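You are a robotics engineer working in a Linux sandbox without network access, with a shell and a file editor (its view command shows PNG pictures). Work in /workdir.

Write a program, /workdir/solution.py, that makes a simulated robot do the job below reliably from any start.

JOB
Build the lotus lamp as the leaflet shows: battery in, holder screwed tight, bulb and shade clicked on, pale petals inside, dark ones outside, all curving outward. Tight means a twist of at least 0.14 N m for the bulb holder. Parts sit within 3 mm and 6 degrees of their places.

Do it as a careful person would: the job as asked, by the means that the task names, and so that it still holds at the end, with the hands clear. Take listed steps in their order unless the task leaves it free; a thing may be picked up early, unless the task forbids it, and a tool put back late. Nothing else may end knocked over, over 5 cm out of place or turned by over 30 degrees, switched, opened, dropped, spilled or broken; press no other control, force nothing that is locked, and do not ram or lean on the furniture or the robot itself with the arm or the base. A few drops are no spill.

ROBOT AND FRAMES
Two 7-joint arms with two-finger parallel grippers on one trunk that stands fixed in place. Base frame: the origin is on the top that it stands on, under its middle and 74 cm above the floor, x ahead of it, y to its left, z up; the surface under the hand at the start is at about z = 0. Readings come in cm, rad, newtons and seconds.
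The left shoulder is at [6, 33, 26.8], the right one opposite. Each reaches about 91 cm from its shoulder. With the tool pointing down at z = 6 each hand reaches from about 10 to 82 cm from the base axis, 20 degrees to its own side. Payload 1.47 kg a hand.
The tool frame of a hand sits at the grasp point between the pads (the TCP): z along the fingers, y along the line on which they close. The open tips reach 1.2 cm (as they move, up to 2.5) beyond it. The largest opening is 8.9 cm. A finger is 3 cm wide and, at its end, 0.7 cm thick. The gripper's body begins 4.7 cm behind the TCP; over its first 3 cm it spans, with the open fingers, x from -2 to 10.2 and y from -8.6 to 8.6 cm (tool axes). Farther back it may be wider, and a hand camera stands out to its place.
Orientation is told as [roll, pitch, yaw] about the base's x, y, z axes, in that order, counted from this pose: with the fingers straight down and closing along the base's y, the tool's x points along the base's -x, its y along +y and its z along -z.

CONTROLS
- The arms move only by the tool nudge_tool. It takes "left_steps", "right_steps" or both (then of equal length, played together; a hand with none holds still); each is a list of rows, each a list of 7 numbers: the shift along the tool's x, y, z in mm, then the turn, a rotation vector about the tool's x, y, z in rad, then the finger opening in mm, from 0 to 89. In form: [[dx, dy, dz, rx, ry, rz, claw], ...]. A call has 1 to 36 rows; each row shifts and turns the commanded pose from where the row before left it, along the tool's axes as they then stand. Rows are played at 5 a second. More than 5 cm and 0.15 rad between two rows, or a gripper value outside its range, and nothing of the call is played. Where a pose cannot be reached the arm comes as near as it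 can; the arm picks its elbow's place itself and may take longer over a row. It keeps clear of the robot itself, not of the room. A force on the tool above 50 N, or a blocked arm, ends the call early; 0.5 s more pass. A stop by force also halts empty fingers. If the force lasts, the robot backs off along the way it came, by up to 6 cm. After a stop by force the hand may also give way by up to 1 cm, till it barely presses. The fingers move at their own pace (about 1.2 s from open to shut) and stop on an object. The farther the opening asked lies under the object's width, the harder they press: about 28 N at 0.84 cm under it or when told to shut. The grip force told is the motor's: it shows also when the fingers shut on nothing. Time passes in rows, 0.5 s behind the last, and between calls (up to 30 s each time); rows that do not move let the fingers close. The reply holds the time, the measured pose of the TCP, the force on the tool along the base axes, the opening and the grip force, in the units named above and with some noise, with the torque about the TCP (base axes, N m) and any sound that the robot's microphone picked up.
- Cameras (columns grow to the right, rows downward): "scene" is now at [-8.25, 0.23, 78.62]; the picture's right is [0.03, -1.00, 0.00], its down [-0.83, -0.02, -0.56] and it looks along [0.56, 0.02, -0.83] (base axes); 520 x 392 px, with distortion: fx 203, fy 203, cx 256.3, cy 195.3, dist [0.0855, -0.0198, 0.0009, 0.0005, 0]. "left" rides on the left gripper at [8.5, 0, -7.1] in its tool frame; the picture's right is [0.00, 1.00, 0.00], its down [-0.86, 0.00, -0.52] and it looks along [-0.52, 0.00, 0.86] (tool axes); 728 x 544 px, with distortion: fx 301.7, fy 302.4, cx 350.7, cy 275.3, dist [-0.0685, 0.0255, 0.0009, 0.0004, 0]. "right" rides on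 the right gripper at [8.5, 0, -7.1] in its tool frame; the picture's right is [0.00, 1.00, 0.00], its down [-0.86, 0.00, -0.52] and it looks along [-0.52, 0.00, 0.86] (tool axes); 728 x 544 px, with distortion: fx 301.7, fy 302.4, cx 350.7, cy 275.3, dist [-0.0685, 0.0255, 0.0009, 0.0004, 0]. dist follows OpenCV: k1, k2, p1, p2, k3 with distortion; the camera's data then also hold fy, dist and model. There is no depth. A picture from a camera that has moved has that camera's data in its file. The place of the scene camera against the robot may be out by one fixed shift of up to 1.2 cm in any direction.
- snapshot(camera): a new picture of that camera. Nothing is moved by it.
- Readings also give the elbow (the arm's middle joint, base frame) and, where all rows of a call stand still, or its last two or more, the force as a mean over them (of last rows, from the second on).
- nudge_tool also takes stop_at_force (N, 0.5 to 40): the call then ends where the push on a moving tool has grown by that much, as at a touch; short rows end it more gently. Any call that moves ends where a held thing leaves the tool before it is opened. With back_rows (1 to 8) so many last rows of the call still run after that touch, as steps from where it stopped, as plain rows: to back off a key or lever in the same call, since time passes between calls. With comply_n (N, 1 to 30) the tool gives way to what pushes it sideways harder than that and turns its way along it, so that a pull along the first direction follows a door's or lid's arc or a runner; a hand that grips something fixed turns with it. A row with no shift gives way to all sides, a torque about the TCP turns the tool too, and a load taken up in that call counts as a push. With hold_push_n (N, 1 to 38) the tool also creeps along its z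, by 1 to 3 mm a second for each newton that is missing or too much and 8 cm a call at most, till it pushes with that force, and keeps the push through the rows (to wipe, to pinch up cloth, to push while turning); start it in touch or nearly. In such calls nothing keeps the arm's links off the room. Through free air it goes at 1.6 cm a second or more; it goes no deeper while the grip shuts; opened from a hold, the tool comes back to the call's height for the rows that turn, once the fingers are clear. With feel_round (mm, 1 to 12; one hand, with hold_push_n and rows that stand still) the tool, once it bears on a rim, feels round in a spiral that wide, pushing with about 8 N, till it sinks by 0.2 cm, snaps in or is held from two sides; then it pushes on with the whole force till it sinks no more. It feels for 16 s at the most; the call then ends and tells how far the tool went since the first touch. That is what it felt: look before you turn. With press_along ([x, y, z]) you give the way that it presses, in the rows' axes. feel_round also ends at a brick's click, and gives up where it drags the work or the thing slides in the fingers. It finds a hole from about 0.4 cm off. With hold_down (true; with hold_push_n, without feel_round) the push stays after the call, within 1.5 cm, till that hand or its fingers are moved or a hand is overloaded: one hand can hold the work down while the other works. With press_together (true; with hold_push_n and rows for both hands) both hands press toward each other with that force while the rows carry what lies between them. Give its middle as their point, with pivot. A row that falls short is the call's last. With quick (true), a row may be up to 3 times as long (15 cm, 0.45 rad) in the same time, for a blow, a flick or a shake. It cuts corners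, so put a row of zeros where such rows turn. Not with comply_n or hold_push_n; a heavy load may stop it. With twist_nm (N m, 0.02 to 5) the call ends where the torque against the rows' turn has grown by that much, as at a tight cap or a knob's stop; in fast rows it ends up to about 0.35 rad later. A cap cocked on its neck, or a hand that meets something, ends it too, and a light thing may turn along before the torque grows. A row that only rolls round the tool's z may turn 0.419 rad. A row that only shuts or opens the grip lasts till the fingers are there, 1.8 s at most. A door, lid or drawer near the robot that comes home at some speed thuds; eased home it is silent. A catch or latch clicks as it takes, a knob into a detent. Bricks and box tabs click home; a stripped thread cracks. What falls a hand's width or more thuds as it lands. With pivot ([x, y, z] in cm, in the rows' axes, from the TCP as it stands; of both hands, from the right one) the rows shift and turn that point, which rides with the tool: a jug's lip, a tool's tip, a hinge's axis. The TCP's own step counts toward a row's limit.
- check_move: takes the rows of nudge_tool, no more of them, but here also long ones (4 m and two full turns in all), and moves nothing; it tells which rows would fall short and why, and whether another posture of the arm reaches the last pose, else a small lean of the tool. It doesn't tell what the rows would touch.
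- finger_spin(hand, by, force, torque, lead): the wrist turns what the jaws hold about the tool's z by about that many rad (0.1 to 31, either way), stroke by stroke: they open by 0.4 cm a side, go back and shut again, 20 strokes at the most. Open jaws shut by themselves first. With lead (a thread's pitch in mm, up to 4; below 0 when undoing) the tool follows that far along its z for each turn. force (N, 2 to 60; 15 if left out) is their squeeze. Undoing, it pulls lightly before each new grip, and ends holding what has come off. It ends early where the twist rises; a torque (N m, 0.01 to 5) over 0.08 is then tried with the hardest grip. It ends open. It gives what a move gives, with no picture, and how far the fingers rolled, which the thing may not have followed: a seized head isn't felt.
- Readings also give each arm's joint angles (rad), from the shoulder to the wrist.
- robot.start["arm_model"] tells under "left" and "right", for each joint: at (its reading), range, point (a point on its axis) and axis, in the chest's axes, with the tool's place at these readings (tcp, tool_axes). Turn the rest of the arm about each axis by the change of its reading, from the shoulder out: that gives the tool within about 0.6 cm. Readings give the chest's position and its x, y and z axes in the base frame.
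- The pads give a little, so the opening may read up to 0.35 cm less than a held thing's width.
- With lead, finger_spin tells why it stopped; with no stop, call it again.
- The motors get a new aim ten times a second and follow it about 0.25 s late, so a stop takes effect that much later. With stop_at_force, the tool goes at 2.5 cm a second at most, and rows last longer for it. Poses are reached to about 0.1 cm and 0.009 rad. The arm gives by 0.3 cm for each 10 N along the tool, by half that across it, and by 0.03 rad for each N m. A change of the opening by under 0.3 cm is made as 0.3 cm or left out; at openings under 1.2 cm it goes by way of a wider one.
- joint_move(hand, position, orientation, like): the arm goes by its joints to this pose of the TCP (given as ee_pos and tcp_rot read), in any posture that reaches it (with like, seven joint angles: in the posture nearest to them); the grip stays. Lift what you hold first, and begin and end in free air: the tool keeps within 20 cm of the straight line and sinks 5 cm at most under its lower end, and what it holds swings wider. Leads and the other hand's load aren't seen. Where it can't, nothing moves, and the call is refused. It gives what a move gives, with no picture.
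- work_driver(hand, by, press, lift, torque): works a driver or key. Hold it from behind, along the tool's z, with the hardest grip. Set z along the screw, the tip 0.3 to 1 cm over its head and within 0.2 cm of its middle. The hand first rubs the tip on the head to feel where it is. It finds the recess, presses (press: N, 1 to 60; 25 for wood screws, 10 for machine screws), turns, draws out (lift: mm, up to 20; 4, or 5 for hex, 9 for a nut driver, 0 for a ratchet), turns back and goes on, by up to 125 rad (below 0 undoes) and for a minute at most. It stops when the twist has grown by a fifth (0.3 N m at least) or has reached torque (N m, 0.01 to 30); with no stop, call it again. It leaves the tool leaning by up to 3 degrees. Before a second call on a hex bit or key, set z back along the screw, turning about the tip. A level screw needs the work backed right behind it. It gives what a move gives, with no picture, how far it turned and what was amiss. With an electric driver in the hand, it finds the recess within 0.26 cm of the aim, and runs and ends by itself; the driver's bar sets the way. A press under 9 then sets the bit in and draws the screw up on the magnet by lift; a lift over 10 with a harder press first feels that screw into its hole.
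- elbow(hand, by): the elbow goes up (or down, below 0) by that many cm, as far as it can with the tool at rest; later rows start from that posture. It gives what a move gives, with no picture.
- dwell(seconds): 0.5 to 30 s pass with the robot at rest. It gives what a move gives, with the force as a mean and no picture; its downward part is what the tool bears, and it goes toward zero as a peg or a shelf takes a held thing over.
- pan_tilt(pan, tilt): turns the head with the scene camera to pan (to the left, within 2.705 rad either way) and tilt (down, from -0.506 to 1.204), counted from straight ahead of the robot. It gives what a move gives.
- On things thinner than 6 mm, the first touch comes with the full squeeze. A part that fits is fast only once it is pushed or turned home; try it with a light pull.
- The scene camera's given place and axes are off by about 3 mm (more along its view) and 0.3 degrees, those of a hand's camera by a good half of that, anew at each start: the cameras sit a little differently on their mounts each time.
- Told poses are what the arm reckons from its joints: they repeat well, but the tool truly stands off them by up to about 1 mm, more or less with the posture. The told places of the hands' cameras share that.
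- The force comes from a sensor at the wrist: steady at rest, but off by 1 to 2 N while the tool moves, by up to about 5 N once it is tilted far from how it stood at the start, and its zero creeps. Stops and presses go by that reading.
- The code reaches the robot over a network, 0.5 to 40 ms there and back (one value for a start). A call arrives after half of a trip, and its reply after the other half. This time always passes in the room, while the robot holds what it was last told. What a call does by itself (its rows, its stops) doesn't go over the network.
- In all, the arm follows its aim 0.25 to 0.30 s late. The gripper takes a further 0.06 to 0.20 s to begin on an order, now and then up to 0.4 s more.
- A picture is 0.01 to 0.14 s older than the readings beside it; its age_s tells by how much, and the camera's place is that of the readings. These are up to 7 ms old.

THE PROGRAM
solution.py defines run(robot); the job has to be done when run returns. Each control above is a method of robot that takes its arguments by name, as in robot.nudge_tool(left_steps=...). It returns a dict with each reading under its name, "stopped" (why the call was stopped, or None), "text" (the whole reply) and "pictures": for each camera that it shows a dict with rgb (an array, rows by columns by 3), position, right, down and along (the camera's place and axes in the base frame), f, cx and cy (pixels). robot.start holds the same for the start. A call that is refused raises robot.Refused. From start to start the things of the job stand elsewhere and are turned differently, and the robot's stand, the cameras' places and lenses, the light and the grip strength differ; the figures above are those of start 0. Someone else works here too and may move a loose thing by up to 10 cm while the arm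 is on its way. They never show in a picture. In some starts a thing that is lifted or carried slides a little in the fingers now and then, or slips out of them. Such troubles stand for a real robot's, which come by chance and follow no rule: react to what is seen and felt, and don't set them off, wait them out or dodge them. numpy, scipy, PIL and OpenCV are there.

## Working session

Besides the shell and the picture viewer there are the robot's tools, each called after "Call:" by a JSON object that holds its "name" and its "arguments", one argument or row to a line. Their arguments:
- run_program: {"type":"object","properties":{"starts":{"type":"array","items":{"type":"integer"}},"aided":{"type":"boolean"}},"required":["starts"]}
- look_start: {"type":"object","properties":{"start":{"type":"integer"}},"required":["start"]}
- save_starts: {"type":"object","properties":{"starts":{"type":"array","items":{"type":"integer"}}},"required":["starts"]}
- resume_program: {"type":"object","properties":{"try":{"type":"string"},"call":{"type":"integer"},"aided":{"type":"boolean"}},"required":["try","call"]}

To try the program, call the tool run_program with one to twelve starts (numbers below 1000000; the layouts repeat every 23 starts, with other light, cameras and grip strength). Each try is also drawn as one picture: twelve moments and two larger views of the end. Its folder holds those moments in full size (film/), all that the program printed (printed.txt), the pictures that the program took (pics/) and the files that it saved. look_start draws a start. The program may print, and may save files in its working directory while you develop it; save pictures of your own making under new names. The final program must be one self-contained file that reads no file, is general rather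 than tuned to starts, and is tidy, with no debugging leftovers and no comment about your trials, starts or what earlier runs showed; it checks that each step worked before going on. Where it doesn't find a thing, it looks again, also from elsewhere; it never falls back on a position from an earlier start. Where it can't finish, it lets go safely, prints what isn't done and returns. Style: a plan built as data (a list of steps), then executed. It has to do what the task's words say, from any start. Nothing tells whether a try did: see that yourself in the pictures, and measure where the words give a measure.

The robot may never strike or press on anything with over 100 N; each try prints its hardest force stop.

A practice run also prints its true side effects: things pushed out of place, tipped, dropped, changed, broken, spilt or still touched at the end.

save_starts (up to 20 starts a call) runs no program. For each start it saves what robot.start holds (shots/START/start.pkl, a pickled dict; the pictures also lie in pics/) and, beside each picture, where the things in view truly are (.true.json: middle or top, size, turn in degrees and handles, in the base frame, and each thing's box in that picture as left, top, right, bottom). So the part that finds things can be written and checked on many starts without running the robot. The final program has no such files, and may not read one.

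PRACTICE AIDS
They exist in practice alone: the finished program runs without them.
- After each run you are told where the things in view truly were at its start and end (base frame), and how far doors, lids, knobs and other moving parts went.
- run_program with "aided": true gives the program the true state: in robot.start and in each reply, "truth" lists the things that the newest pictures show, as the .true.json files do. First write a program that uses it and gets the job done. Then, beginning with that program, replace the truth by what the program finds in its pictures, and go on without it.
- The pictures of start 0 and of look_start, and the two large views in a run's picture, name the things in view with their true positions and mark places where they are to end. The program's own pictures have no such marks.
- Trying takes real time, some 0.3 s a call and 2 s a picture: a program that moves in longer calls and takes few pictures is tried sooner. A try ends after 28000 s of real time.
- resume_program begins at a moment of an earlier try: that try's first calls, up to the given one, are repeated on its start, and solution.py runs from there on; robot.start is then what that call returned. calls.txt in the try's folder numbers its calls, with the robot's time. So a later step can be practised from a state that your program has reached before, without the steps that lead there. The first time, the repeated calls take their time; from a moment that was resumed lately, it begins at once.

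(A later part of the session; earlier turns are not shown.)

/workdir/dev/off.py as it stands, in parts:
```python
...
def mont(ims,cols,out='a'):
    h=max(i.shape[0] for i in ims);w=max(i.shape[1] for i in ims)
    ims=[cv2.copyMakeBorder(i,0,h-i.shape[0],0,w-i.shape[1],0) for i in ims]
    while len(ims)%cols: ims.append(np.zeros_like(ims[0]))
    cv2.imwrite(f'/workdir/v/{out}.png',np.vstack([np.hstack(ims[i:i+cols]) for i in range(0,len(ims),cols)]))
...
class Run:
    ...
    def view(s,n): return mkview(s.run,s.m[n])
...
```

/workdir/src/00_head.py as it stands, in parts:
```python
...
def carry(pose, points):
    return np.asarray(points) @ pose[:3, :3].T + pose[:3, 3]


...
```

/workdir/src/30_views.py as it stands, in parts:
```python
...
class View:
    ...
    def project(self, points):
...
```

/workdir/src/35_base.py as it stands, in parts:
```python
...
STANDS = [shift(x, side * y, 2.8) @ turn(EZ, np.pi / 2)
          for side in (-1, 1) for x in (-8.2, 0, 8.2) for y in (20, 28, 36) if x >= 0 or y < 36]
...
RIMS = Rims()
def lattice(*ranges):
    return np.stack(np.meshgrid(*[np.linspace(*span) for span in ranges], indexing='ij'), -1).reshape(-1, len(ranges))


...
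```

```bash
cd /workdir/dev; cat > t_2.py <<'E'
from off import *
ims=[]
for run in ('030_start2','030_start8','030_start19','030_start5'):
    R=Run(run)
    base=[t for t in R.things if t['tag']=='stock'][0]['base']
    ns=sorted(R.m)
    best=None
    for n in ns[-12:]:
        v=R.view(n)
        if v.place[2]>25 and np.linalg.norm(v.place[:2]-base[:2,3])<25: best=v
    v=best or R.view(ns[-1])
    im=v.rgb[...,::-1].copy()
    for u in v.project(carry(base,RIMS.spots)): cv2.circle(im,(int(u[0]+.5),int(u[1]+.5)),0,(0,255,0),-1)
    for S in STANDS:
        for u in v.project(carry(base@S,lattice((-1.38,1.38,2),(-1.02,1.02,2),(0,0,1)))): cv2.circle(im,(int(u[0]+.5),int(u[1]+.5)),1,(0,0,255),-1)
    for u in v.project(carry(base,np.r_[lattice((19.5,0,1),(-41,41,42),(.88,0,1)),lattice((-15.6,0,1),(-41,41,42),(.88,0,1))])): cv2.circle(im,(int(u[0]+.5),int(u[1]+.5)),1,(255,0,0),-1)
    ims.append(im)
mont(ims,2)
E
python3 t_2.py
```

```text
(no output)
```

View /workdir/v/a.png

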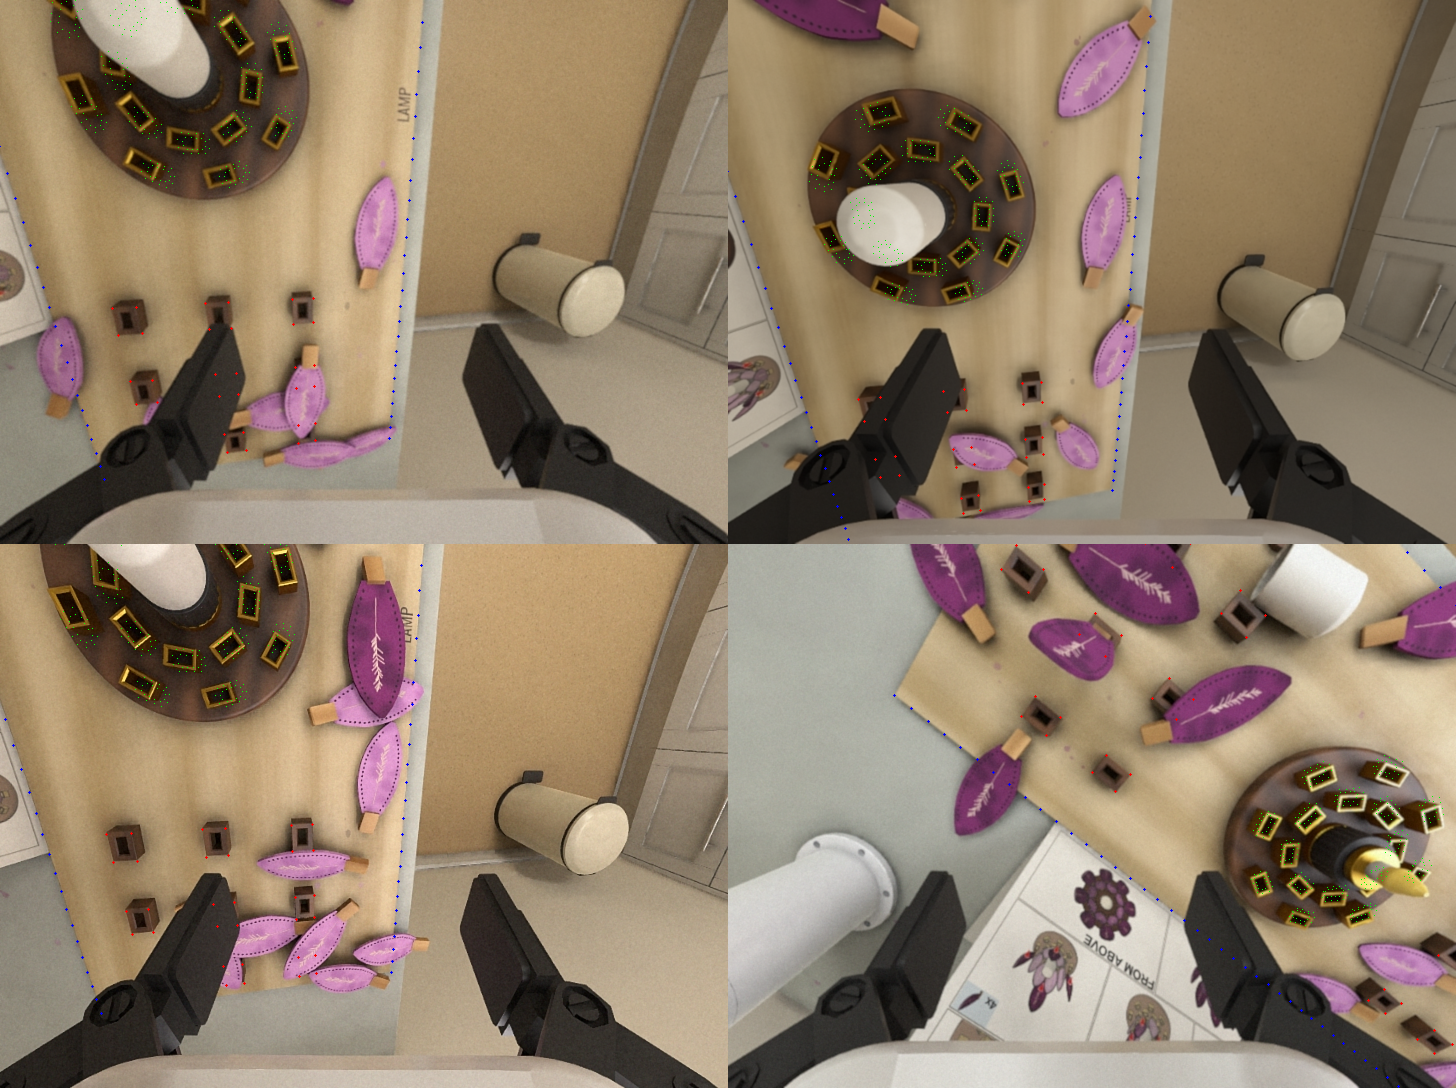

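```bash
cd /workdir; awk '/==== bulb/{f=1} f' runs/030_start3/log.txt | grep -E "RES|stopped|heard|REFUSED" | cut -c1-170 | head -70
```

```text
RES ==== bulb clicked on t285.2 n136 cpu24
RES pick right pale petal [56.88 -4.41  1.69] w4.4/5.8 at[0.   3.06 5.85] tilt0.05 m1.93 endFalse
RES   pick s0.87 fill0.94 d[ 0.   -0.06  0.07] r[3. 0. 1.] err[0.09 0.03 0.36] dtilt3 dyaw1
RES   pick s0.87 fill0.94 d[-0.02 -0.02 -0.06] r[-0.  0.  1.] err[0.06 0.01 0.29] dtilt3 dyaw0
RES   feel short0.00 F[ 0.2 -0.2  0.4]
RES   squeeze True w4.32/4.44 g7.0
RES put_down
#150 t306.4 nudge R [57.41, -10.2, 3.45] [-0.047, -0.002, -2.869] F[-0.1, 0.1, 0.8] w4.32 g6.7 {'stop_at_force': 3} stopped in row 13 (right hand): the force on the tool 
RES   feel short0.03 F[-0.1  0.1  0.8]
RES stock [58.06 -9.94] [0, 0, 1, 0, 8, 8] cpu30 mem286
RES pick left bulb [58.9   1.4   1.94] w1.6/3.0 at[-1.84 -0.    0.32] tilt0.00 m1.99 endFalse
RES   pick s0.81 fill0.85 d[-0.07 -0.03 -0.22] r[-0. -0. -0.] 
RES   pick s0.75 fill0.89 d[ 0.03 -0.06 -0.12] r[-0.  1. -0.] 
RES   feel short0.00 F[0.6 0.6 0.2]
RES   squeeze True w1.59/1.58 g15.9
RES hand_over
RES   hand_over.measure 1v s0.76 foot[-0.06  0.09 -0.02] r[-178.    4.   23.] 
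RES   hand_over.measure 2v s0.70 foot[-0.05  0.01  0.04] r[-0. -1. -0.] 
#179 t358.1 nudge R [44.18, 16.38, 23.31] [-0.058, 1.086, -1.576] F[-0.6, 0.0, 1.1] w3.65 g0.0 {'stop_at_force': 4} stopped in row 11 (right hand): the force on the tool 
RES   feel short0.64 F[-0.6  0.   1.1]
RES   squeeze True w1.83/2.00 g18.3
RES   hand_over.measure 2v s0.72 foot[-0.25  0.12  0.22] r[ -1.   1. 180.] 
RES bring n186
RES   bring.steady 1v s0.47 foot[ 0.03 -0.08 -0.04] r[ 2. -1.  0.] 
RES   bring.steady 1v s0.45 foot[ 0.01 -0.01  0.02] r[ 0. -0. -0.] 
RES   bring.steady 1v s0.45 foot[ 0.01 -0.08 -0.02] r[ 2. -1.  0.] 
RES   bring.steady 1v s0.41 foot[ 0.02 -0.02  0.02] r[ 0. -0.  0.] 
RES base moved [0. 0. 0.] [0. 0. 0.] same
#193 t371.9 nudge R [43.82, 2.11, 13.11] [0.002, 0.005, -0.283] F[0.1, 0.0, 0.4] w1.83 g17.6 {'stop_at_force': 4} stopped in row 6 (right hand): the force on the tool cha
RES   feel short0.98 F[0.1 0.  0.4]
#194 t373.0 nudge R [43.83, 2.11, 13.12] [0.002, 0.005, -0.283] F[0.0, 0.1, 0.6] w1.83 g17.0 {'stop_at_force': 4} stopped in row 3 (right hand): the force on the tool cha
RES   feel short0.99 F[0.  0.1 0.6]
RES   bear [0.02 0.01 0.98] F[-1.8 -1.7  6.3]
RES feel_round
#197 t382.0 nudge R [43.17, 1.62, 12.78] [-0.002, 0.007, -0.283] F[0.6, -0.1, 3.5] w1.88 g8.9 {'hold_push_n': 8, 'feel_round': 4, 'press_along': [-0.004999979166692707, -
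RES   lowered [-0.48 -0.66  0.3 ] F[ 0.6 -0.1  3.5] w1.88
RES base moved [0. 0. 0.] [0. 0. 0.] same
RES   feel short0.00 F[-0.1  0.   0. ]
RES   bear [-0.05 -0.02 -0.06] F[-0.1  0.   0. ]
RES   touch height-0.86 snaps0
RES take_back (np.float64(-0.8621740494526868), 'does not click')
RES !!!! Changed the bulb does not click
RES stock [43.4   1.56] [0, 0, 1, 0, 8, 8] cpu35 mem286
RES pick left bulb [43.64  0.63 10.06] w2.0/3.4 at[0.  0.  4.4] tilt0.00 m2.12 endTrue
RES   pick s0.64 fill0.86 d[ 0.08 -0.04  0.04] r[ 0. -0. -0.] 
RES   pick s0.59 fill0.87 d[-0.01 -0.   -0.06] r[ 0. -0. -0.] 
RES   feel short0.00 F[0.5 0.5 0.1]
RES   squeeze True w1.88/2.00 g18.2
RES bring n226
RES   bring.steady 1v s0.51 foot[ 0.17 -0.24 -0.06] r[  6.  -6. 120.] 
RES   bring.steady 1v s0.29 foot[ 0.03 -0.    0.02] r[  0.   0. 120.] 
RES   bring.steady 1v s0.45 foot[ 0.1  -0.27 -0.13] r[ 8.  1. -0.] 
RES   bring.steady 1v s0.26 foot[-0.02  0.   -0.02] r[-0. -0.  0.] 
RES base moved [0. 0. 0.] [0. 0. 0.] same
#233 t430.3 nudge L [44.08, 2.09, 12.63] [0.0, -0.002, -0.284] F[1.0, 0.5, 0.4] w1.88 g17.9 {'stop_at_force': 4} stopped in row 4 (left hand): the force on the tool chang
RES   feel short1.43 F[1.  0.5 0.4]
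#234 t431.4 nudge L [43.99, 2.08, 12.59] [0.0, -0.002, -0.284] F[0.7, 0.5, -0.1] w1.88 g17.8 {'stop_at_force': 4} stopped in row 3 (left hand): the force on the tool chan
RES   feel short1.39 F[ 0.7  0.5 -0.1]
RES   bear [ 0.   -0.02  1.37] F[0.3 0.5 4.8]
RES feel_round
#237 t448.6 nudge L [44.59, 1.53, 10.56] [0.009, -0.012, -0.274] F[-0.5, 1.0, 2.4] w1.88 g17.6 {'hold_push_n': 8, 'feel_round': 4, 'press_along': [0.0019999986666669333, 
RES   lowered [ 0.69 -0.33 -0.99] F[-0.5  1.   2.4] w1.88
RES base moved [0. 0. 0.] [0. 0. 0.] same
RES   feel short0.00 F[0.5 0.6 0.1]
RES   bear [ 0.03 -0.02 -0.09] F[0.5 0.6 0.1]
RES   touch height-0.89 snaps0
RES take_back (np.float64(-0.8941187287114882), 'does not click')
RES !!!! Changed the bulb does not click
RES stock [44.58  1.54] [0, 0, 1, 1, 8, 8] cpu38 mem286
RES pick left bulb [45.14  1.07  8.69] w2.0/3.4 at[-0.   0.   4.4] tilt0.01 m1.55 endTrue
```

```bash
cd /workdir; awk '/==== holder/{f=1} f' runs/030_start5/log.txt | grep -E "RES|stopped|heard|REFUSED" | cut -c1-170 | head -90
```

```text
RES ==== holder screwed tight t120.7 n86 cpu17
RES pick right holder [ 50.92 -46.11   2.48] w4.8/6.2 at[-0.    0.    3.89] tilt0.02 m2.12 endTrue
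RES   pick s0.39 fill0.82 d[-0.04 -0.02 -0.12] r[0. 0. 0.] 
RES   pick s0.37 fill0.85 d[-0.01 -0.   -0.02] r[0. 0. 0.] 
RES   feel short0.00 F[-0.1  0.   0.1]
RES   squeeze True w4.8/4.80 g26.6
RES bring n97
RES   bring.steady 1v s0.29 foot[ 0.47  0.   -0.29] r[  7.   4. 120.] 
RES show ()
RES   show.measure 2v s0.33 foot[ 0.71  0.   -0.39] r[ 11.   6. 120.] 
RES   bring.steady 1v s0.20 foot[-0.07 -0.   -0.05] r[-0. -0. -0.] 
RES show ()
RES   show.measure 2v s0.43 foot[-0.06 -0.01 -0.08] r[-0. -1. -0.] 
RES   bring.steady 1v s0.29 foot[0.01 0.   0.07] r[0. 1. 0.] 
RES   bring.steady 1v s0.29 foot[0.02 0.   0.05] r[ 0. -0. -0.] 
RES   bring.steady 1v s0.30 foot[0.02 0.   0.06] r[-0.  1.  0.] 
RES   bring.steady 1v s0.30 foot[-0.   -0.    0.05] r[ 0. -0. -0.] 
RES base moved [-0.01  0.02  0.  ] [ 0.  0. -0.] 
#118 t169.1 nudge R [43.95, -3.13, 8.66] [0.005, -0.168, -2.288] F[0.0, -0.4, -0.2] w4.76 g26.4 {'stop_at_force': 4} stopped in row 12 (right hand): the force on the tool
RES   feel short0.84 F[ 0.  -0.4 -0.2]
RES   bear [-0.01  0.02  0.74] F[ 0.7 -0.9  3.6]
RES   lowered [-0.    0.01  0.93] F[ 0.7 -0.9  3.6] w4.72
#123 t265.1 finge R [43.84, -2.97, 8.38] [0.157, 0.073, 1.972] F[-0.3, -0.3, 0.1] w7.16 g0.1 {'by': 11, 'force': 25, 'lead': 2, 'torque': 0.2} fingers rolled: 7.313 | str
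RES base moved [-0.29 -0.3   0.  ] [-0.  0. -3.] 
#129 t275.3 nudge R [43.7, -3.36, 10.44] [-0.004, 0.0, 1.974] F[-0.6, 0.0, 0.6] w0.0 g23.2 {'stop_at_force': 4} stopped in row 19 (right hand): the force on the tool chan
RES   feel short0.86 F[-0.6  0.   0.6]
RES   bear [ 0.04 -0.02  0.86] F[-2.6 -1.8  6.6]
RES   touch height0.06 snaps0
RES ==== bulb clicked on t281.3 n134 cpu20
RES pick left pale petal [56.56  0.07  1.53] w4.4/5.2 at[-0.    2.88  4.86] tilt0.03 m1.02 endFalse
RES   pick s0.95 fill0.92 d[-0.05  0.01  0.04] r[-1. -0. -1.] err[-0.09 -0.02  0.17] dtilt1 dyaw-0
RES   pick s0.93 fill0.93 d[ 0.04 -0.01 -0.01] r[-0. -0. -1.] err[-0.06 -0.03  0.15] dtilt1 dyaw-0
RES   feel short0.00 F[ 0.1 -0.3  0. ]
RES   squeeze True w4.32/4.44 g8.0
RES put_down
#148 t307.3 nudge L [59.22, 23.91, 3.5] [-0.035, 0.002, -0.848] F[-0.1, -0.4, 0.4] w4.32 g8.1 {'stop_at_force': 3} stopped in row 13 (left hand): the force on the tool ch
RES   feel short0.14 F[-0.1 -0.4  0.4]
RES stock [59.01 24.01] [0, 0, 1, 1, 8, 8] cpu25 mem286
RES pick right bulb [58.17 -8.17  1.87] w1.6/3.0 at[-1.77 -0.1   0.19] tilt0.00 m2.02 endFalse
RES   pick s0.89 fill0.88 d[-0.03  0.07 -0.12] r[ 0. -1. -0.] 
RES   pick s0.87 fill0.90 d[-0.01 -0.    0.  ] r[ 0.  0. -0.] 
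RES   feel short0.00 F[-0.2  0.   0.3]
RES   squeeze True w1.6/1.60 g16.3
RES hand_over
RES   hand_over.measure 1v s0.76 foot[-0.11  0.09  0.01] r[-176.    4.   12.] 
RES   hand_over.measure 2v s0.78 foot[ 0.01 -0.01 -0.06] r[0. 0. 0.] 
RES   feel short0.00 F[-0.7 -1.1 -0.7]
RES   squeeze True w1.92/2.00 g16.3
RES   hand_over.measure 2v s0.58 foot[-0.01 -0.01 -0.11] r[   0.    1. -120.] 
RES bring n185
#186 joint_move REFUSED it found no way there; nothing moved {'hand': 'left', 'position': [43.693, -3.231, 14.302], 'orientation': [0.014, -0.002, 2.452], 'like': [0.588,
#186 joint_move REFUSED it found no way there; nothing moved {'hand': 'left', 'position': [57.846, -13.966, 23.412], 'orientation': [-0.67, 0.552, 1.521], 'like': [0.562,
RES   bring.steady 1v s0.63 foot[-0.11 -0.    0.06] r[ 0.  0. -0.] 
RES   bring.steady 1v s0.60 foot[-0.03  0.   -0.01] r[-0. -0. -0.] 
RES   bring.steady 1v s0.64 foot[-0.16 -0.01 -0.  ] r[ 0. -2. -0.] 
RES   bring.steady 1v s0.63 foot[-0.03 -0.    0.  ] r[-0. -0. -0.] 
RES base moved [ 0.   -0.06  0.  ] [ 0.  0. -0.] 
#194 t367.6 nudge L [43.75, -3.28, 12.11] [0.014, 0.0, 2.449] F[0.1, -0.5, 0.1] w1.92 g16.1 {'stop_at_force': 4} stopped in row 6 (left hand): the force on the tool chang
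RES   feel short0.97 F[ 0.1 -0.5  0.1]
#195 t369.2 nudge L [43.78, -3.31, 11.66] [0.014, 0.0, 2.449] F[0.0, -0.4, 1.3] w1.92 g16.7 {'stop_at_force': 4} stopped in row 5 (left hand): the force on the tool chang
RES   feel short0.52 F[ 0.  -0.4  1.3]
RES   bear [0.05 0.01 0.5 ] F[-0.2  0.6  6.2]
RES   lowered [-0.03 -0.04  0.15] F[-0.2  0.6  6.2] w1.92
RES base moved [-0.02  0.01 -0.  ] [-0. -0. -0.] 
#204 t381.8 nudge L [43.63, -3.27, 14.18] [0.0, 0.002, 2.447] F[0.1, -0.5, 1.5] w0.0 g22.3 {'stop_at_force': 4} stopped in row 13 (left hand): the force on the tool chang
RES   feel short0.84 F[ 0.1 -0.5  1.5]
#212 t389.5 nudge L [43.62, -3.31, 14.04] [0.0, 0.014, 2.447] F[-0.9, -0.2, 15.6] w0.0 g22.3  heard: snap
RES   bear [ 0.03 -0.06  0.7 ] F[-0.9 -0.2 15.6]
RES   touch height-0.10 snaps1
RES ==== shade clicked on t393.5 n215 cpu27
RES pick left dark petal [49.22 18.74  2.99] w5.3/6.7 at[-0.    0.53  5.25] tilt0.10 m1.49 endFalse
RES   pick s0.64 fill0.87 d[0.07 0.01 0.1 ] r[1. 1. 0.] err[-0.1  -0.16  0.09] dtilt-1 dyaw-0
RES   pick s0.64 fill0.88 d[ 0.   -0.   -0.01] r[0. 0. 0.] err[-0.1  -0.16  0.07] dtilt-2 dyaw-0
RES   feel short0.00 F[-0.1 -0.5  0.5]
RES   squeeze True w5.24/5.32 g10.2
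RES put_down
#228 t413.2 nudge L [48.93, 28.18, 3.85] [-0.099, 0.0, 1.665] F[0.3, -0.3, 1.1] w5.24 g9.4 {'stop_at_force': 3} stopped in row 13 (left hand): the force on the tool chang
RES   feel short0.18 F[ 0.3 -0.3  1.1]
RES stock [49.19 26.42] [0, 0, 0, 1, 8, 8] cpu31 mem286
RES !!!! Missing no shade can be grasped
RES stock [42.62 -3.32] [0, 0, 0, 1, 8, 8] cpu44 mem286
RES !!!! Missing no shade can be grasped
RES stock [42.62 -3.32] [0, 0, 0, 1, 8, 8] cpu58 mem286
RES !!!! Missing no shade can be grasped
RES stock [42.62 -3.32] [0, 0, 0, 1, 8, 8] cpu71 mem286
RES !!!! Missing no shade can be grasped
RES stock [42.62 -3.32] [0, 0, 0, 1, 8, 8] cpu85 mem292
RES !!!! Missing no shade can be grasped
RES stock [42.62 -3.32] [0, 0, 0, 1, 8, 8] cpu98 mem292
RES !!!! Missing no shade can be grasped
```

```bash
cd /workdir; for s in 0 3 2 6 8 12 19; do echo "## $s"; awk '/==== holder/{f=1} /==== bulb/{f=0} f' runs/030_start$s/log.txt | grep -E "RES|stopped|heard|REFUSED" | grep -vE "finge |pick s|short0.00|touch h"| cut -c1-130 | head -22; done
```

```text
## 0
RES ==== holder screwed tight t158.9 n103 cpu23
RES pick right holder [ 63.44 -39.78   3.05] w4.8/6.2 at[-0.   -0.    3.89] tilt0.03 m2.12 endTrue
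RES !!!! Changed the holder is not where it was
RES stock [ 63.42 -39.69] [0, 1, 1, 0, 8, 8] cpu26 mem274
RES pick right holder [ 63.42 -39.72   3.07] w4.8/6.2 at[ 0.   -0.    3.89] tilt0.00 m2.12 endTrue
RES   squeeze True w4.8/4.80 g21.7
RES bring n128
RES   bring.steady 1v s0.53 foot[-0.05  0.01  0.05] r[ 1.  1. 60.] 
RES   bring.steady 1v s0.49 foot[-0.02  0.01  0.01] r[ 0.  0. 60.] 
RES   bring.steady 1v s0.50 foot[-0.19 -0.    0.04] r[ 0. -1.  0.] 
RES   bring.steady 1v s0.48 foot[-0.04 -0.   -0.03] r[0. 0. 0.] 
RES base moved [ 0.   -0.02  0.  ] [ 0. -0. -0.] 
#135 t210.8 nudge R [43.95, -3.11, 9.02] [0.002, -0.012, 1.0] F[-0.6, 0.3, 0.3] w4.8 g21.8 {'stop_at_force': 4} stopped in row 11 
RES   feel short0.91 F[-0.6  0.3  0.3]
#136 t211.8 nudge R [43.95, -3.11, 9.02] [0.002, -0.012, 1.0] F[-0.5, 0.3, 0.5] w4.8 g22.1 {'stop_at_force': 4} stopped in row 2 (
RES   feel short0.91 F[-0.5  0.3  0.5]
RES   bear [-0.02 -0.09  0.91] F[-3.2 -1.4  3.1]
RES feel_round
#138 t221.3 nudge R [43.84, -3.42, 8.91] [-0.005, -0.033, 1.012] F[-0.6, 0.1, 1.0] w4.8 g22.0 {'hold_push_n': 8, 'feel_round': 4, 
RES   lowered [-0.33 -0.12  0.99] F[-0.6  0.1  1. ] w4.8
RES base moved [-0.05 -0.34 -0.  ] [ 0. -0. -0.] 
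#147 t308.8 nudge R [44.02, -3.29, 10.44] [0.0, -0.002, 2.195] F[-0.3, -0.3, 0.9] w0.0 g22.5 {'stop_at_force': 4} stopped in row 1
## 3
RES ==== holder screwed tight t148.8 n102 cpu23
RES pick right holder [ 62.25 -14.17   3.28] w4.8/6.2 at[ 0.   -0.    3.89] tilt0.00 m2.12 endTrue
RES   squeeze True w4.76/4.80 g23.9
RES bring n112
RES   bring.steady 1v s0.58 foot[ 0.1   0.01 -0.14] r[  0.   0. 120.] 
RES   bring.steady 1v s0.53 foot[ 0.02  0.01 -0.07] r[  0.  -0. 120.] 
RES   bring.steady 1v s0.51 foot[-0.04  0.01 -0.06] r[ 0. -1. -0.] 
RES   bring.steady 1v s0.49 foot[-0.03  0.01 -0.04] r[ 0. -0. -0.] 
RES base moved [0.03 0.1  0.  ] [-0.  0.  0.] 
#119 t173.1 nudge R [44.01, 2.0, 8.91] [0.002, 0.002, 0.503] F[0.2, 0.4, 0.4] w4.76 g24.4 {'stop_at_force': 4} stopped in row 12 (
RES   feel short0.89 F[0.2 0.4 0.4]
RES   bear [-0.01 -0.05  0.88] F[-2.4 -2.1  6.9]
RES feel_round
RES   lowered [-0.53 -0.31  0.89] F[ 1.6 -0.5  7.9] w4.76
RES base moved [0. 0. 0.] [0. 0. 0.] same
#131 t279.3 nudge R [44.06, 2.06, 10.45] [0.0, 0.002, 1.669] F[-0.4, -0.4, 0.8] w0.0 g23.2 {'stop_at_force': 4} stopped in row 19 
RES   feel short0.88 F[-0.4 -0.4  0.8]
RES   bear [0.05 0.01 0.87] F[-0.2 -1.3  6. ]
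## 2
RES ==== holder screwed tight t154.2 n100 cpu18
RES pick right holder [ 51.09 -18.76   3.16] w4.8/6.2 at[ 0.   -0.    3.89] tilt0.01 m2.12 endTrue
RES   squeeze True w4.75/4.80 g21.7
RES bring n111
RES   bring.steady 1v s0.56 foot[-0.08  0.01 -0.  ] r[-0. -0. 60.] 
RES   bring.steady 1v s0.55 foot[-0.04  0.01 -0.02] r[-0. -0. 60.] 
RES   bring.steady 1v s0.55 foot[ 0.02 -0.01  0.01] r[-0.  0.  0.] 
RES   bring.steady 1v s0.54 foot[ 0.01 -0.01  0.01] r[-0.  0. -0.] 
RES base moved [-0.    0.02  0.  ] [-0.  0. -0.] 
#118 t179.7 nudge R [44.0, -2.99, 8.96] [-0.002, 0.002, 0.492] F[0.1, -0.2, 0.5] w4.75 g22.3 {'stop_at_force': 4} stopped in row 1
RES   feel short0.84 F[ 0.1 -0.2  0.5]
RES   bear [-0.04  0.03  0.83] F[-3.  -1.6  3.3]
RES   lowered [-0.03  0.04  1.02] F[-3.  -1.6  3.3] w4.75
RES base moved [0. 0. 0.] [0. 0. 0.] same
#128 t277.1 nudge R [44.06, -2.97, 10.47] [0.0, -0.002, -1.635] F[-0.1, -0.2, 1.0] w0.0 g22.3 {'stop_at_force': 4} stopped in row 
RES   feel short0.90 F[-0.1 -0.2  1. ]
#129 t278.2 nudge R [44.05, -2.97, 10.47] [0.0, -0.002, -1.635] F[-0.2, -0.4, 1.1] w0.0 g21.8 {'stop_at_force': 4} stopped in row 
RES   feel short0.90 F[-0.2 -0.4  1.1]
RES   bear [-0.01  0.05  0.9 ] F[-2.5 -2.   7.1]
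## 6
RES ==== holder screwed tight t120.4 n86 cpu21
RES pick right holder [ 31.42 -34.65   2.94] w4.8/6.2 at[-0.    0.    3.89] tilt0.01 m2.12 endTrue
RES   squeeze True w4.81/4.80 g27.0
RES bring n97
RES   bring.steady 1v s0.57 foot[0.01 0.01 0.02] r[ 0.  0. 30.] 
RES   bring.steady 1v s0.57 foot[0.   0.01 0.01] r[ 0.  0. 30.] 
RES   bring.steady 1v s0.53 foot[-0.02 -0.    0.03] r[-0. -0.  0.] 
RES   bring.steady 1v s0.53 foot[-0.01 -0.    0.02] r[-0. -0. -0.] 
RES base moved [-0.01  0.04  0.  ] [-0.  0.  0.] 
#104 t150.3 nudge R [44.02, 2.04, 8.93] [0.0, -0.002, 0.497] F[0.1, -0.2, 0.6] w4.81 g26.5 {'stop_at_force': 4} stopped in row 12 
RES   feel short0.78 F[ 0.1 -0.2  0.6]
RES   bear [-0.   -0.03  0.78] F[-2.4 -2.4  6.8]
RES   lowered [-0.03 -0.03  0.97] F[-2.4 -2.4  6.8] w4.81
RES base moved [ 0.01 -0.03  0.  ] [ 0. -0. -0.] 
#115 t238.4 nudge R [44.09, 2.06, 10.41] [0.002, 0.002, 1.608] F[0.3, -0.1, 1.5] w0.0 g20.2 {'stop_at_force': 4} stopped in row 19
RES   feel short0.85 F[ 0.3 -0.1  1.5]
RES   bear [0.05 0.02 0.85] F[-1.5 -1.6  7.3]
## 8
RES ==== holder screwed tight t118.7 n87 cpu17
RES pick right holder [ 39.41 -14.81   3.18] w4.8/6.2 at[0.   0.   3.89] tilt0.01 m2.12 endTrue
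RES   squeeze True w4.76/4.80 g26.8
RES bring n98
RES   bring.steady 1v s0.54 foot[ 0.04  0.01 -0.13] r[  -1.    0. -180.] 
RES   bring.steady 1v s0.54 foot[-0.03  0.01 -0.09] r[  0.  -0. 180.] 
RES   bring.steady 1v s0.56 foot[ 0.09 -0.02 -0.05] r[-0.  0. -0.] 
RES   bring.steady 1v s0.53 foot[ 0.04 -0.02 -0.02] r[-0. -0.  0.] 
RES base moved [-0.05  0.    0.  ] [-0.  0. -0.] 
#105 t146.6 nudge R [44.03, 1.92, 8.81] [0.0, -0.003, -0.29] F[-0.3, 0.1, 0.5] w4.73 g26.3 {'stop_at_force': 4} stopped in row 11 
RES   feel short0.78 F[-0.3  0.1  0.5]
RES   bear [0.06 0.01 0.77] F[-2.7 -2.   6.8]
RES   lowered [0.06 0.03 0.96] F[-2.7 -2.   6.8] w4.73
RES base moved [0. 0. 0.] [0. 0. 0.] same
#116 t242.3 nudge R [43.98, 1.97, 10.41] [-0.003, -0.002, -2.414] F[-0.5, -0.2, 1.2] w0.0 g22.7 {'stop_at_force': 4} stopped in ro
RES   feel short0.83 F[-0.5 -0.2  1.2]
RES   bear [0.03 0.08 0.82] F[-1.7  0.2  6.1]
## 12
RES ==== holder screwed tight t147.8 n101 cpu25
RES pick right holder [ 61.35 -25.35   3.03] w4.8/6.2 at[0.   0.   3.89] tilt0.00 m2.12 endTrue
RES   squeeze True w4.79/4.80 g26.8
RES bring n112
RES   bring.steady 1v s0.56 foot[ 0.08  0.01 -0.11] r[  1.   0. 120.] 
RES   bring.steady 1v s0.54 foot[ 0.03  0.01 -0.06] r[  0.   0. 120.] 
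RES   bring.steady 1v s0.55 foot[-0.12 -0.    0.01] r[-0. -0. -0.] 
RES   bring.steady 1v s0.54 foot[-0.07 -0.   -0.01] r[-0. -0. -0.] 
RES base moved [0.01 0.01 0.  ] [-0. -0.  0.] 
#119 t173.2 nudge R [43.98, 1.97, 8.84] [0.0, -0.005, 0.494] F[0.2, -0.9, 0.7] w4.75 g26.7 {'stop_at_force': 4} stopped in row 12 
RES   feel short0.78 F[ 0.2 -0.9  0.7]
RES   bear [-0.03 -0.03  0.78] F[-2.1 -2.9  6.7]
RES   lowered [-0.04 -0.01  0.97] F[-2.1 -2.9  6.7] w4.75
RES base moved [-0.03 -0.04  0.  ] [ 0.  0. -0.] 
#130 t261.5 nudge R [44.01, 2.05, 10.46] [0.002, 0.0, 1.569] F[-0.2, -1.0, 0.6] w0.0 g20.6 {'stop_at_force': 4} stopped in row 18 
RES   feel short0.89 F[-0.2 -1.   0.6]
RES   bear [-0.    0.07  0.88] F[-2.1 -2.5  6.7]
## 19
RES ==== holder screwed tight t171.1 n117 cpu25
RES pick right holder [ 31.58 -32.68   3.12] w4.8/6.2 at[-0.    0.    3.89] tilt0.01 m2.12 endTrue
RES   squeeze True w4.75/4.80 g26.9
#128 t190.7 nudge R [31.5, -32.64, 10.08] [0.003, 0.0, -0.002] F[-0.2, 0.0, -0.7] w4.04 g0.1  stopped in row 1 (right hand): the h
RES !!!! Trouble the holder has slipped out of the right hand
RES stock [ 31.55 -32.61] [0, 1, 1, 1, 8, 8] cpu27 mem278
RES pick right holder [ 31.75 -31.68   3.04] w4.8/6.2 at[ 0.   -0.    3.89] tilt0.01 m2.12 endTrue
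RES   squeeze True w4.8/4.80 g27.1
RES bring n146
RES   bring.steady 1v s0.61 foot[-0.   -0.01  0.13] r[-0.  0. -0.] 
RES   bring.steady 1v s0.58 foot[ 0.02 -0.01  0.09] r[-0.  0. -0.] 
RES   bring.steady 1v s0.57 foot[-0.06 -0.    0.05] r[-0. -0.  0.] 
RES   bring.steady 1v s0.56 foot[-0.02 -0.    0.02] r[ 0. -0.  0.] 
RES base moved [0.01 0.01 0.  ] [-0.  0. -0.] 
#153 t222.7 nudge R [43.81, -3.01, 9.06] [-0.002, -0.006, -0.002] F[-0.1, 0.5, 0.3] w4.75 g26.5 {'stop_at_force': 4} stopped in ro
RES   feel short0.82 F[-0.1  0.5  0.3]
RES   bear [-0.05  0.04  0.82] F[-2.8 -0.4  3.1]
RES   lowered [-0.04  0.02  1.01] F[-2.8 -0.4  3.1] w4.75
RES base moved [0. 0. 0.] [0. 0. 0.] same
#163 t320.3 nudge R [43.85, -3.06, 10.36] [-0.004, -0.002, -2.128] F[0.2, 0.0, 0.6] w0.0 g22.8 {'stop_at_force': 4} stopped in row
RES   feel short0.79 F[0.2 0.  0.6]
RES   bear [-0.02 -0.01  0.79] F[-2.  -1.8  6.4]
```

```bash
cd /workdir; cat src/40_kinds.py; cat src/20_shapes.py
```

```text
# ---------------------------------------------------------------------------- parts and grasps

@dataclass(eq=False)
class Kind:
    """A kind of part and the ways to hold it."""
    name: str
    shape: Shape
    squeeze: float            # how far under the part's width the fingers are sent
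    tips: np.ndarray          # where the fingertips are in the end grasp, the one that the part is fitted with
    width: float              # the part's width there
    sides: list               # other grasps: middle of the pads, closing axis (None: any), width, merit

    is_petal = property(lambda self: isinstance(self.shape, Petal))
    count = property(lambda self: 8 if self.is_petal else 1)

    def end_grasps(self, lean=0.0):
        """Tool poses in the part's frame. On a petal the tool may lean in the plane of the blade."""
        centre = self.tips @ shift(z=-1.5)
        return [centre @ turn(EY, lean) @ turn(EZ, roll) @ shift(z=1.5 - tip_reach(self.width))
                for roll in np.arange(0, 6.2, np.pi if self.is_petal else np.pi / 6)]


def round_kind(name, shape, squeeze, tips, width, sides):
    return Kind(name, shape, squeeze, aim(-EZ, EX, tips * EZ), width, [(z * EZ, None, w, 0.0) for z, w in sides])


def petal_kind(name, shape):
    pinch, tip = (shape.section(share)[:3, 3] for share in (0.66, 1))
    sides = [(z * EZ, EX, 1.6, merit) for z, merit in ((0.4, 0.25), (-0.1, 0.1), (-0.6, -0.3))] + [(0.4 * EZ, EY, 0.8, 0.0)]
    sides += [(shape.section(share)[:3, 3], EX, 2 * shape.half_width, merit)
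              for share, merit in ((0.22, -0.3), (0.33, 0.0), (0.43, 0.0), (0.6, -0.2))]
    sides += [(shape.section(share)[:3, 3], shape.section(share)[:3, 1], 0.55, 0.1) for share in (0.2, 0.4)]
    return Kind(name, shape, 0.42, aim(pinch - tip, EX, pinch), 0.55, sides)


BATTERY_KIND = round_kind('battery', BATTERY, 0.7, 1.9, 3.0, [(0.0, 3.0)])
HOLDER_KIND = round_kind('holder', HOLDER, 0.8, 1.6, 4.8, [(-0.2, 4.8)])
BULB_KIND = round_kind('bulb', BULB, 0.5, 1.9, 2.0, [(0.05, 1.6)])
SHADE_KIND = round_kind('shade', SHADE, 0.6, 4.0, 4.5, [(1.9, 4.5), (1.2, 4.5), (0.4, 4.5)])
PALE_KIND, DARK_KIND = petal_kind('pale petal', PALE), petal_kind('dark petal', DARK)
KINDS = [BATTERY_KIND, HOLDER_KIND, BULB_KIND, SHADE_KIND, PALE_KIND, DARK_KIND]


@dataclass(eq=False)
class Thing:
    """A part, where it was last seen, and how well the pictures bore that out."""
    kind: Kind
    pose: np.ndarray
    support: float = 1.0

    points = property(lambda self: carry(self.pose, self.kind.shape.skin))
    middle = property(lambda self: carry(self.pose, self.kind.shape.middle))


@dataclass
class Grasp:
    """A tool pose on a part, and the part's pose in the tool frame there."""
    pose: np.ndarray
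    hold: np.ndarray
    width: float
    by_end: bool
    opening: float = 0.0
    merit: float = 0.0


@functools.lru_cache(None)
def hand_points(width):
    return np.concatenate([lattice(*[(a, b, int((b - a) / (0.6 if high[2] > -2 else 1.5)) + 2) for a, b in zip(low, high)])
                           for low, high in hand_boxes(width)])


def second_grasps(kind, grasp):
    """The end grasps that stay clear of a hand which has this grasp on the part."""
    points = hand_points(round(grasp.width, 1))
    points = points[np.linalg.norm(points - (grasp.hold @ kind.tips)[:3, 3], axis=1) < 12]
    boxes = np.r_[hand_boxes(kind.width), hand_boxes(kind.width + 1.6)]
    return (end for end in kind.end_grasps() if box_gaps(boxes, carry(inverse(grasp.hold @ end), points)).min() > 0.1)


def headroom(tips, width, opening, floor):
    """How far the fingertips, in this frame, are above the floor on their way from the opening to the width."""
    corners = carry(tips, [(x, side * y / 2, 0) for x in (-1.4, 0, 1.4) for side in (-1, 1) for y in (width, opening + 1.4)])
    return (corners[:, 2] - floor(corners)).min()


def closings(pose, axis):
    """Lines on which the fingers may close about a part, each with its cost."""
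    if axis is None:
        across = unit(np.cross(pose[:3, 2], EZ))
        return [(spin(angle * pose[:3, 2]) @ across, 0.0) for angle in (0, 0.4, -0.4)]
    exact = pose[:3, :3] @ axis
    level = unit(exact * (1, 1, 0))
    lines = [(exact, 0.0)] + [(unit(exact + share * (level - exact)), 0.7 * share * abs(exact[2]))
                              for share in (0.5, 1) if 0.08 / share < abs(exact[2]) < 0.6 / share]
    return lines + [(spin(yaw * EZ) @ lines[-1][0], lines[-1][1] + 0.35) for yaw in (0.25, -0.25)]


def grasp_poses(thing, floor):
    """Ways to take the thing as it lies, whatever is around it: the fingertips' frame, the width, and the merit."""
    kind, pose = thing.kind, thing.pose
    upright = pose[2, 2] > (0.8 if kind.is_petal else 0.95)
    if upright:
        for lean in (0, 0.35, -0.35) if kind.is_petal else (0,):
            ends = kind.end_grasps(lean)
            for end in ends[:len(ends) // 2]:
                yield pose @ end @ shift(z=tip_reach(kind.width)), kind.width, 1.0 - abs(lean), True
        if not kind.is_petal:
            return
    if pose[2, 2] < -0.95 and not kind.is_petal:
        for roll in np.arange(0, 3, np.pi / 6):
            yield pose @ turn(EZ, roll) @ shift(z=1.3), kind.width, 1.0, False
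        return
    edges = carry(pose, kind.shape.marks)
    for spot, axis, usual, merit in kind.sides:
        for (closing, cost), tilt in itertools.product(closings(pose, axis), (0.85, -0.85) if upright else (0, 0.3, -0.3, 0.6, -0.6)):
            along = spin(tilt * closing) @ unit(closing[2] * closing - EZ)
            if along[2] > -0.62:
                continue
            axes = aim(along, np.cross(closing, along), carry(pose, spot))
            local = carry(inverse(axes), edges)
            beyond = np.maximum(np.abs(local[:, 0]), local[:, 2]) - 1.5
            local, widest = local[beyond < 0], np.ptp(local[beyond < 0.35, 1])
            low, high = local[:, 1].min(), local[:, 1].max()
            if not -0.6 < high - low - usual < 0.4 or widest > high - low + 0.25:
                continue
            contact = max(local[np.abs(local[:, 1] - y) < 0.1, 2].mean() for y in (low, high))
            tips = axes @ shift(0, (low + high) / 2, contact)
            deepest = min(1.2, (headroom(tips, high - low, high - low + 1.1, floor) - 0.1) / -along[2])
            for bite in [bite for bite, need in ((deepest, 0.15), (0.4, 0.65)) if deepest > need]:
                yield (tips @ shift(z=bite), high - low,
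                       merit - cost + min(bite, 0.8, 3 * bite - 0.7) - 1.2 * (1 + along[2]) - 0.15 * abs(tilt), False)


def rank_grasps(thing, obstacles, floor):
    """The grasps that have room, best first."""
    own, grasps = thing.points, []
    near = obstacles[np.linalg.norm(obstacles - thing.middle, axis=1) < 22]
    for tips, width, merit, by_end in grasp_poses(thing, floor):
        pose = tips @ shift(z=-tip_reach(width))
        shut, back = hand_boxes(width), inverse(pose)
        if not by_end and box_gaps(shut, carry(back, own)).min() < -0.12:
            continue
        local = carry(back, near)
        local = local[(local[:, 2] < 3.3) & (np.abs(local[:, 1]) < width / 2 + 2.8 + 4 * (local[:, 2] < -1.2))
                      & (np.abs(local[:, 0]) < np.where(local[:, 2] < -3.9, 11.2, 2.3))]
        for flip in (np.eye(4), turn(EZ, np.pi)):
            gaps = []
            for margin in (0.7, 0.4):
                wide = hand_boxes(width + 2 * margin)
                swept = np.stack([np.minimum(shut[:, 0], wide[:, 0]), np.maximum(shut[:, 1], wide[:, 1])], 1)
                swept[:, 0, 2] = -40
                gaps.append((min(margin, box_gaps(swept, carry(flip, local)).min(initial=9)), margin))
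                if gaps[-1][0] > 0.4:
                    break
            gap, margin = max(gaps)
            if gap > 0:
                hold = flip @ back @ thing.pose
                in_sight = 0.1 * np.clip(carry(hold, thing.kind.shape.middle)[0], -1, 1)
                grasps.append(Grasp(pose @ flip, hold, width, by_end, width + 2 * margin, merit + 1.6 * gap + in_sight))
    return sorted(grasps, key=lambda grasp: -grasp.merit)


# ---------------------------------------------------------------------------- shapes

# Each material's range of purpleness, warmth and lightness (logarithms, see View.colours).
MATERIALS = {
    'pale': ((0.3, 0.98), (-0.15, 0.4), (4.2, 9)),
    'dark': ((0.9, 9), (0.0, 0.7), (3.0, 9)),
    'tab': ((-0.4, 0.05), (0.54, 1.15), (3.8, 9)),
    'brass': ((-9, -0.28), (0.25, 9), (3.0, 9)),
    'flame': ((-9, -0.28), (0.35, 1.25), (4.45, 9)),
    'blue': ((-0.15, 0.35), (-9, 0.08), (3.0, 4.9)),
    'white': ((-0.22, 0.14), (-0.15, 0.31), (4.95, 9)),
    'steel': ((-0.22, 0.14), (-0.15, 0.33), (4.25, 9)),
    'black': ((-0.3, 0.16), (-0.15, 0.6), (0, 4.3)),
}
NAMES = list(MATERIALS)
RANGES = np.array(list(MATERIALS.values()), np.float32)


def likeness(colours, material):
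    """How well the colours fit a material (a name, or one number for each colour), from 0 to 1."""
    limits = RANGES[NAMES.index(material) if isinstance(material, str) else material]
    inside = np.minimum(colours - limits[..., 0], limits[..., 1] - colours)
    return np.clip(0.5 + inside / np.float32([0.25, 0.16, 0.4]), 0, 1).prod(-1)


class Shape:
    """A solid made of rings of points along its z axis, with a material for each band between two rings."""

    def __init__(self, rings, materials):
        rings = np.asarray(rings, float)
        count, around = rings.shape[:2]
        index = np.arange(count * around).reshape(count, around)
        beside = np.roll(index, -1, 1)
        self.points = rings.reshape(-1, 3)
        self.faces = np.stack([index[:-1], beside[:-1], beside[1:], index[1:]], -1).reshape(-1, 4)
        self.materials = np.repeat([NAMES.index(name) for name in materials], around)
        a, b, c, d = self.points[self.faces].transpose(1, 0, 2)
        self.centres, self.normals = (a + b + c + d) / 4, unit(np.cross(c - a, d - b))
        self.middle = (self.points.min(0) + self.points.max(0)) / 2

        edges = np.r_[np.stack([index[1:-1], beside[1:-1], index[:-2], index[1:-1]], -1).reshape(-1, 4),
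                      np.stack([beside[:-1], beside[1:], index[:-1], beside[:-1]], -1).reshape(-1, 4)]
        lengths = np.linalg.norm(self.points[edges[:, 0]] - self.points[edges[:, 1]], axis=1)
        counts = np.ceil(lengths / 0.35 - 0.05).astype(int)
        share = np.concatenate([(np.arange(n) + 0.5) / n for n in counts if n])[:, None]
        edges = np.repeat(edges, counts, 0)
        first, last = self.points[edges[:, 0]], self.points[edges[:, 1]]
        self.marks, self.runs, self.sides = first + share * (last - first), unit(last - first), edges[:, 2:]

        spans = np.linalg.norm(b - a, axis=1) + np.linalg.norm(c - d, axis=1)
        skin = [self.marks] + [np.linspace(a[i] + s * (d[i] - a[i]), b[i] + s * (c[i] - b[i]), int(spans[i]) + 2)
                               for i in np.flatnonzero(spans > 1.6) for s in (0.25, 0.75)]
        skin = np.concatenate(skin)
        self.skin = skin[np.unique(np.round(skin / 0.4), axis=0, return_index=True)[1]]


def turned(profile, around=20):
    """A round solid from (height, radius, material of the band up to there)."""
    circle = np.array([heading(angle) for angle in np.arange(around) * 2 * np.pi / around])
    return Shape([z * EZ + r * circle for z, r, _ in profile], [material for *_, material in profile[1:]])


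def box_ring(centre, half_width, half_depth, normal=EY):
    return [centre + x * half_width * EX + y * half_depth * normal for x, y in ((1, 1), (-1, 1), (-1, -1), (1, -1))]


class Petal(Shape):
    """A petal: z runs from the end of its tab toward the tip, x across, and the blade bends toward y."""

    TAB = 2.42
    STATIONS = (0, 0.1, 0.2, 0.3, 0.4, 0.5, 0.6, 0.7, 0.8, 0.88, 0.95, 1)
    WIDTHS = (0.51, 0.72, 0.87, 0.975, 1, 0.99, 0.935, 0.83, 0.67, 0.49, 0.29, 0.09)

    def __init__(self, material, rise, bend, half_width):
        self.material, self.rise, self.bend, self.half_width = material, rise, bend, half_width
        rings = [box_ring(0 * EZ, 0, 0), box_ring(0 * EZ, 0.8, 0.4), box_ring(self.TAB * EZ, 0.8, 0.4)]
        for share, width in zip(self.STATIONS, self.WIDTHS):
            section = self.section(share)
            rings.append(box_ring(section[:3, 3], width * half_width, 0.175, section[:3, 1]))
        super().__init__(rings + [box_ring(section[:3, 3], 0, 0)], ['tab'] * 3 + [material] * len(self.STATIONS))

    def section(self, share):
        """The frame on the blade's midline, at this share of the way from its root to its tip."""
        return aim((0, 1.49 * self.bend * np.cos(1.49 * share), self.rise), EX,
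                   (0, 0.08 + self.bend * np.sin(1.49 * share), self.TAB + share * self.rise))


PALE, DARK = Petal('pale', 9.0, 2.46, 2.22), Petal('dark', 10.2, 4.2, 2.7)
BATTERY = turned([(0, 0, None), (0, 1.52, 'steel'), (0.6, 1.52, 'steel'), (2.8, 1.52, 'blue'), (3.4, 1.52, 'steel'),
                  (3.4, 0, 'steel')])
HOLDER = turned([(0, 0, None), (0, 2.4, 'black'), (3.1, 2.4, 'black'), (3.1, 1.78, 'black'), (3.9, 1.78, 'brass'),
                 (3.9, 0.52, 'brass'), (3.9, 0, 'black')])
BULB = turned([(0, 0, None), (0, 0.4, 'steel'), (0.8, 0.4, 'steel'), (0.8, 0.81, 'white'), (1.95, 0.81, 'white'),
               (2.4, 0.98, 'flame'), (2.9, 0.99, 'flame'), (3.7, 0.65, 'flame'), (4.57, 0.18, 'flame'),
               (4.57, 0, 'flame')], 14)
SHADE = turned([(0, 0, None), (0, 2.26, 'white'), (5.82, 2.26, 'white'), (6.6, 1.35, 'white'), (6.6, 0, 'white')], 24)


def hand_boxes(width):
    """Boxes (low corner, high corner) round the fingers, the gripper's body and the camera, in the tool frame."""
    tip, half = tip_reach(width), width / 2
    finger = np.array([[(-1.5, 0, -4), (1.5, 0.7, 0)], [(-0.9, 0.7, -4), (0.9, 1.25, -0.8)],
                       [(-1.5, 0.2, -6.3), (1.5, 1.9, -4)], [(-1.2, 1.9, -7.5), (1.2, 3.3, -4.7)],
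                       [(-1.2, 3.3, -9), (1.2, 5, -5.6)]]) + (0, half, tip)
    body = [[(-2.6, -5.6, -7.7), (2.6, 5.6, -4.7)], [(-4, -5.6, -16), (4, 5.6, -7.2)], [(5.5, -2.4, -11), (10.4, 2.4, -5.6)]]
    return np.r_[finger, np.sort(finger * (1, -1, 1), 1), body]


def box_gaps(boxes, points):
    """Each point's distance from the nearest box; below zero inside."""
    over = np.maximum(boxes[:, 0] - points[..., None, :], points[..., None, :] - boxes[:, 1])
    return (np.linalg.norm(np.maximum(over, 0), axis=-1) + np.minimum(over.max(-1), 0)).min(-1)


def box_corners(boxes):
    return np.stack([boxes[:, pick, (0, 1, 2)] for pick in itertools.product((0, 1), repeat=3)], 1)
```

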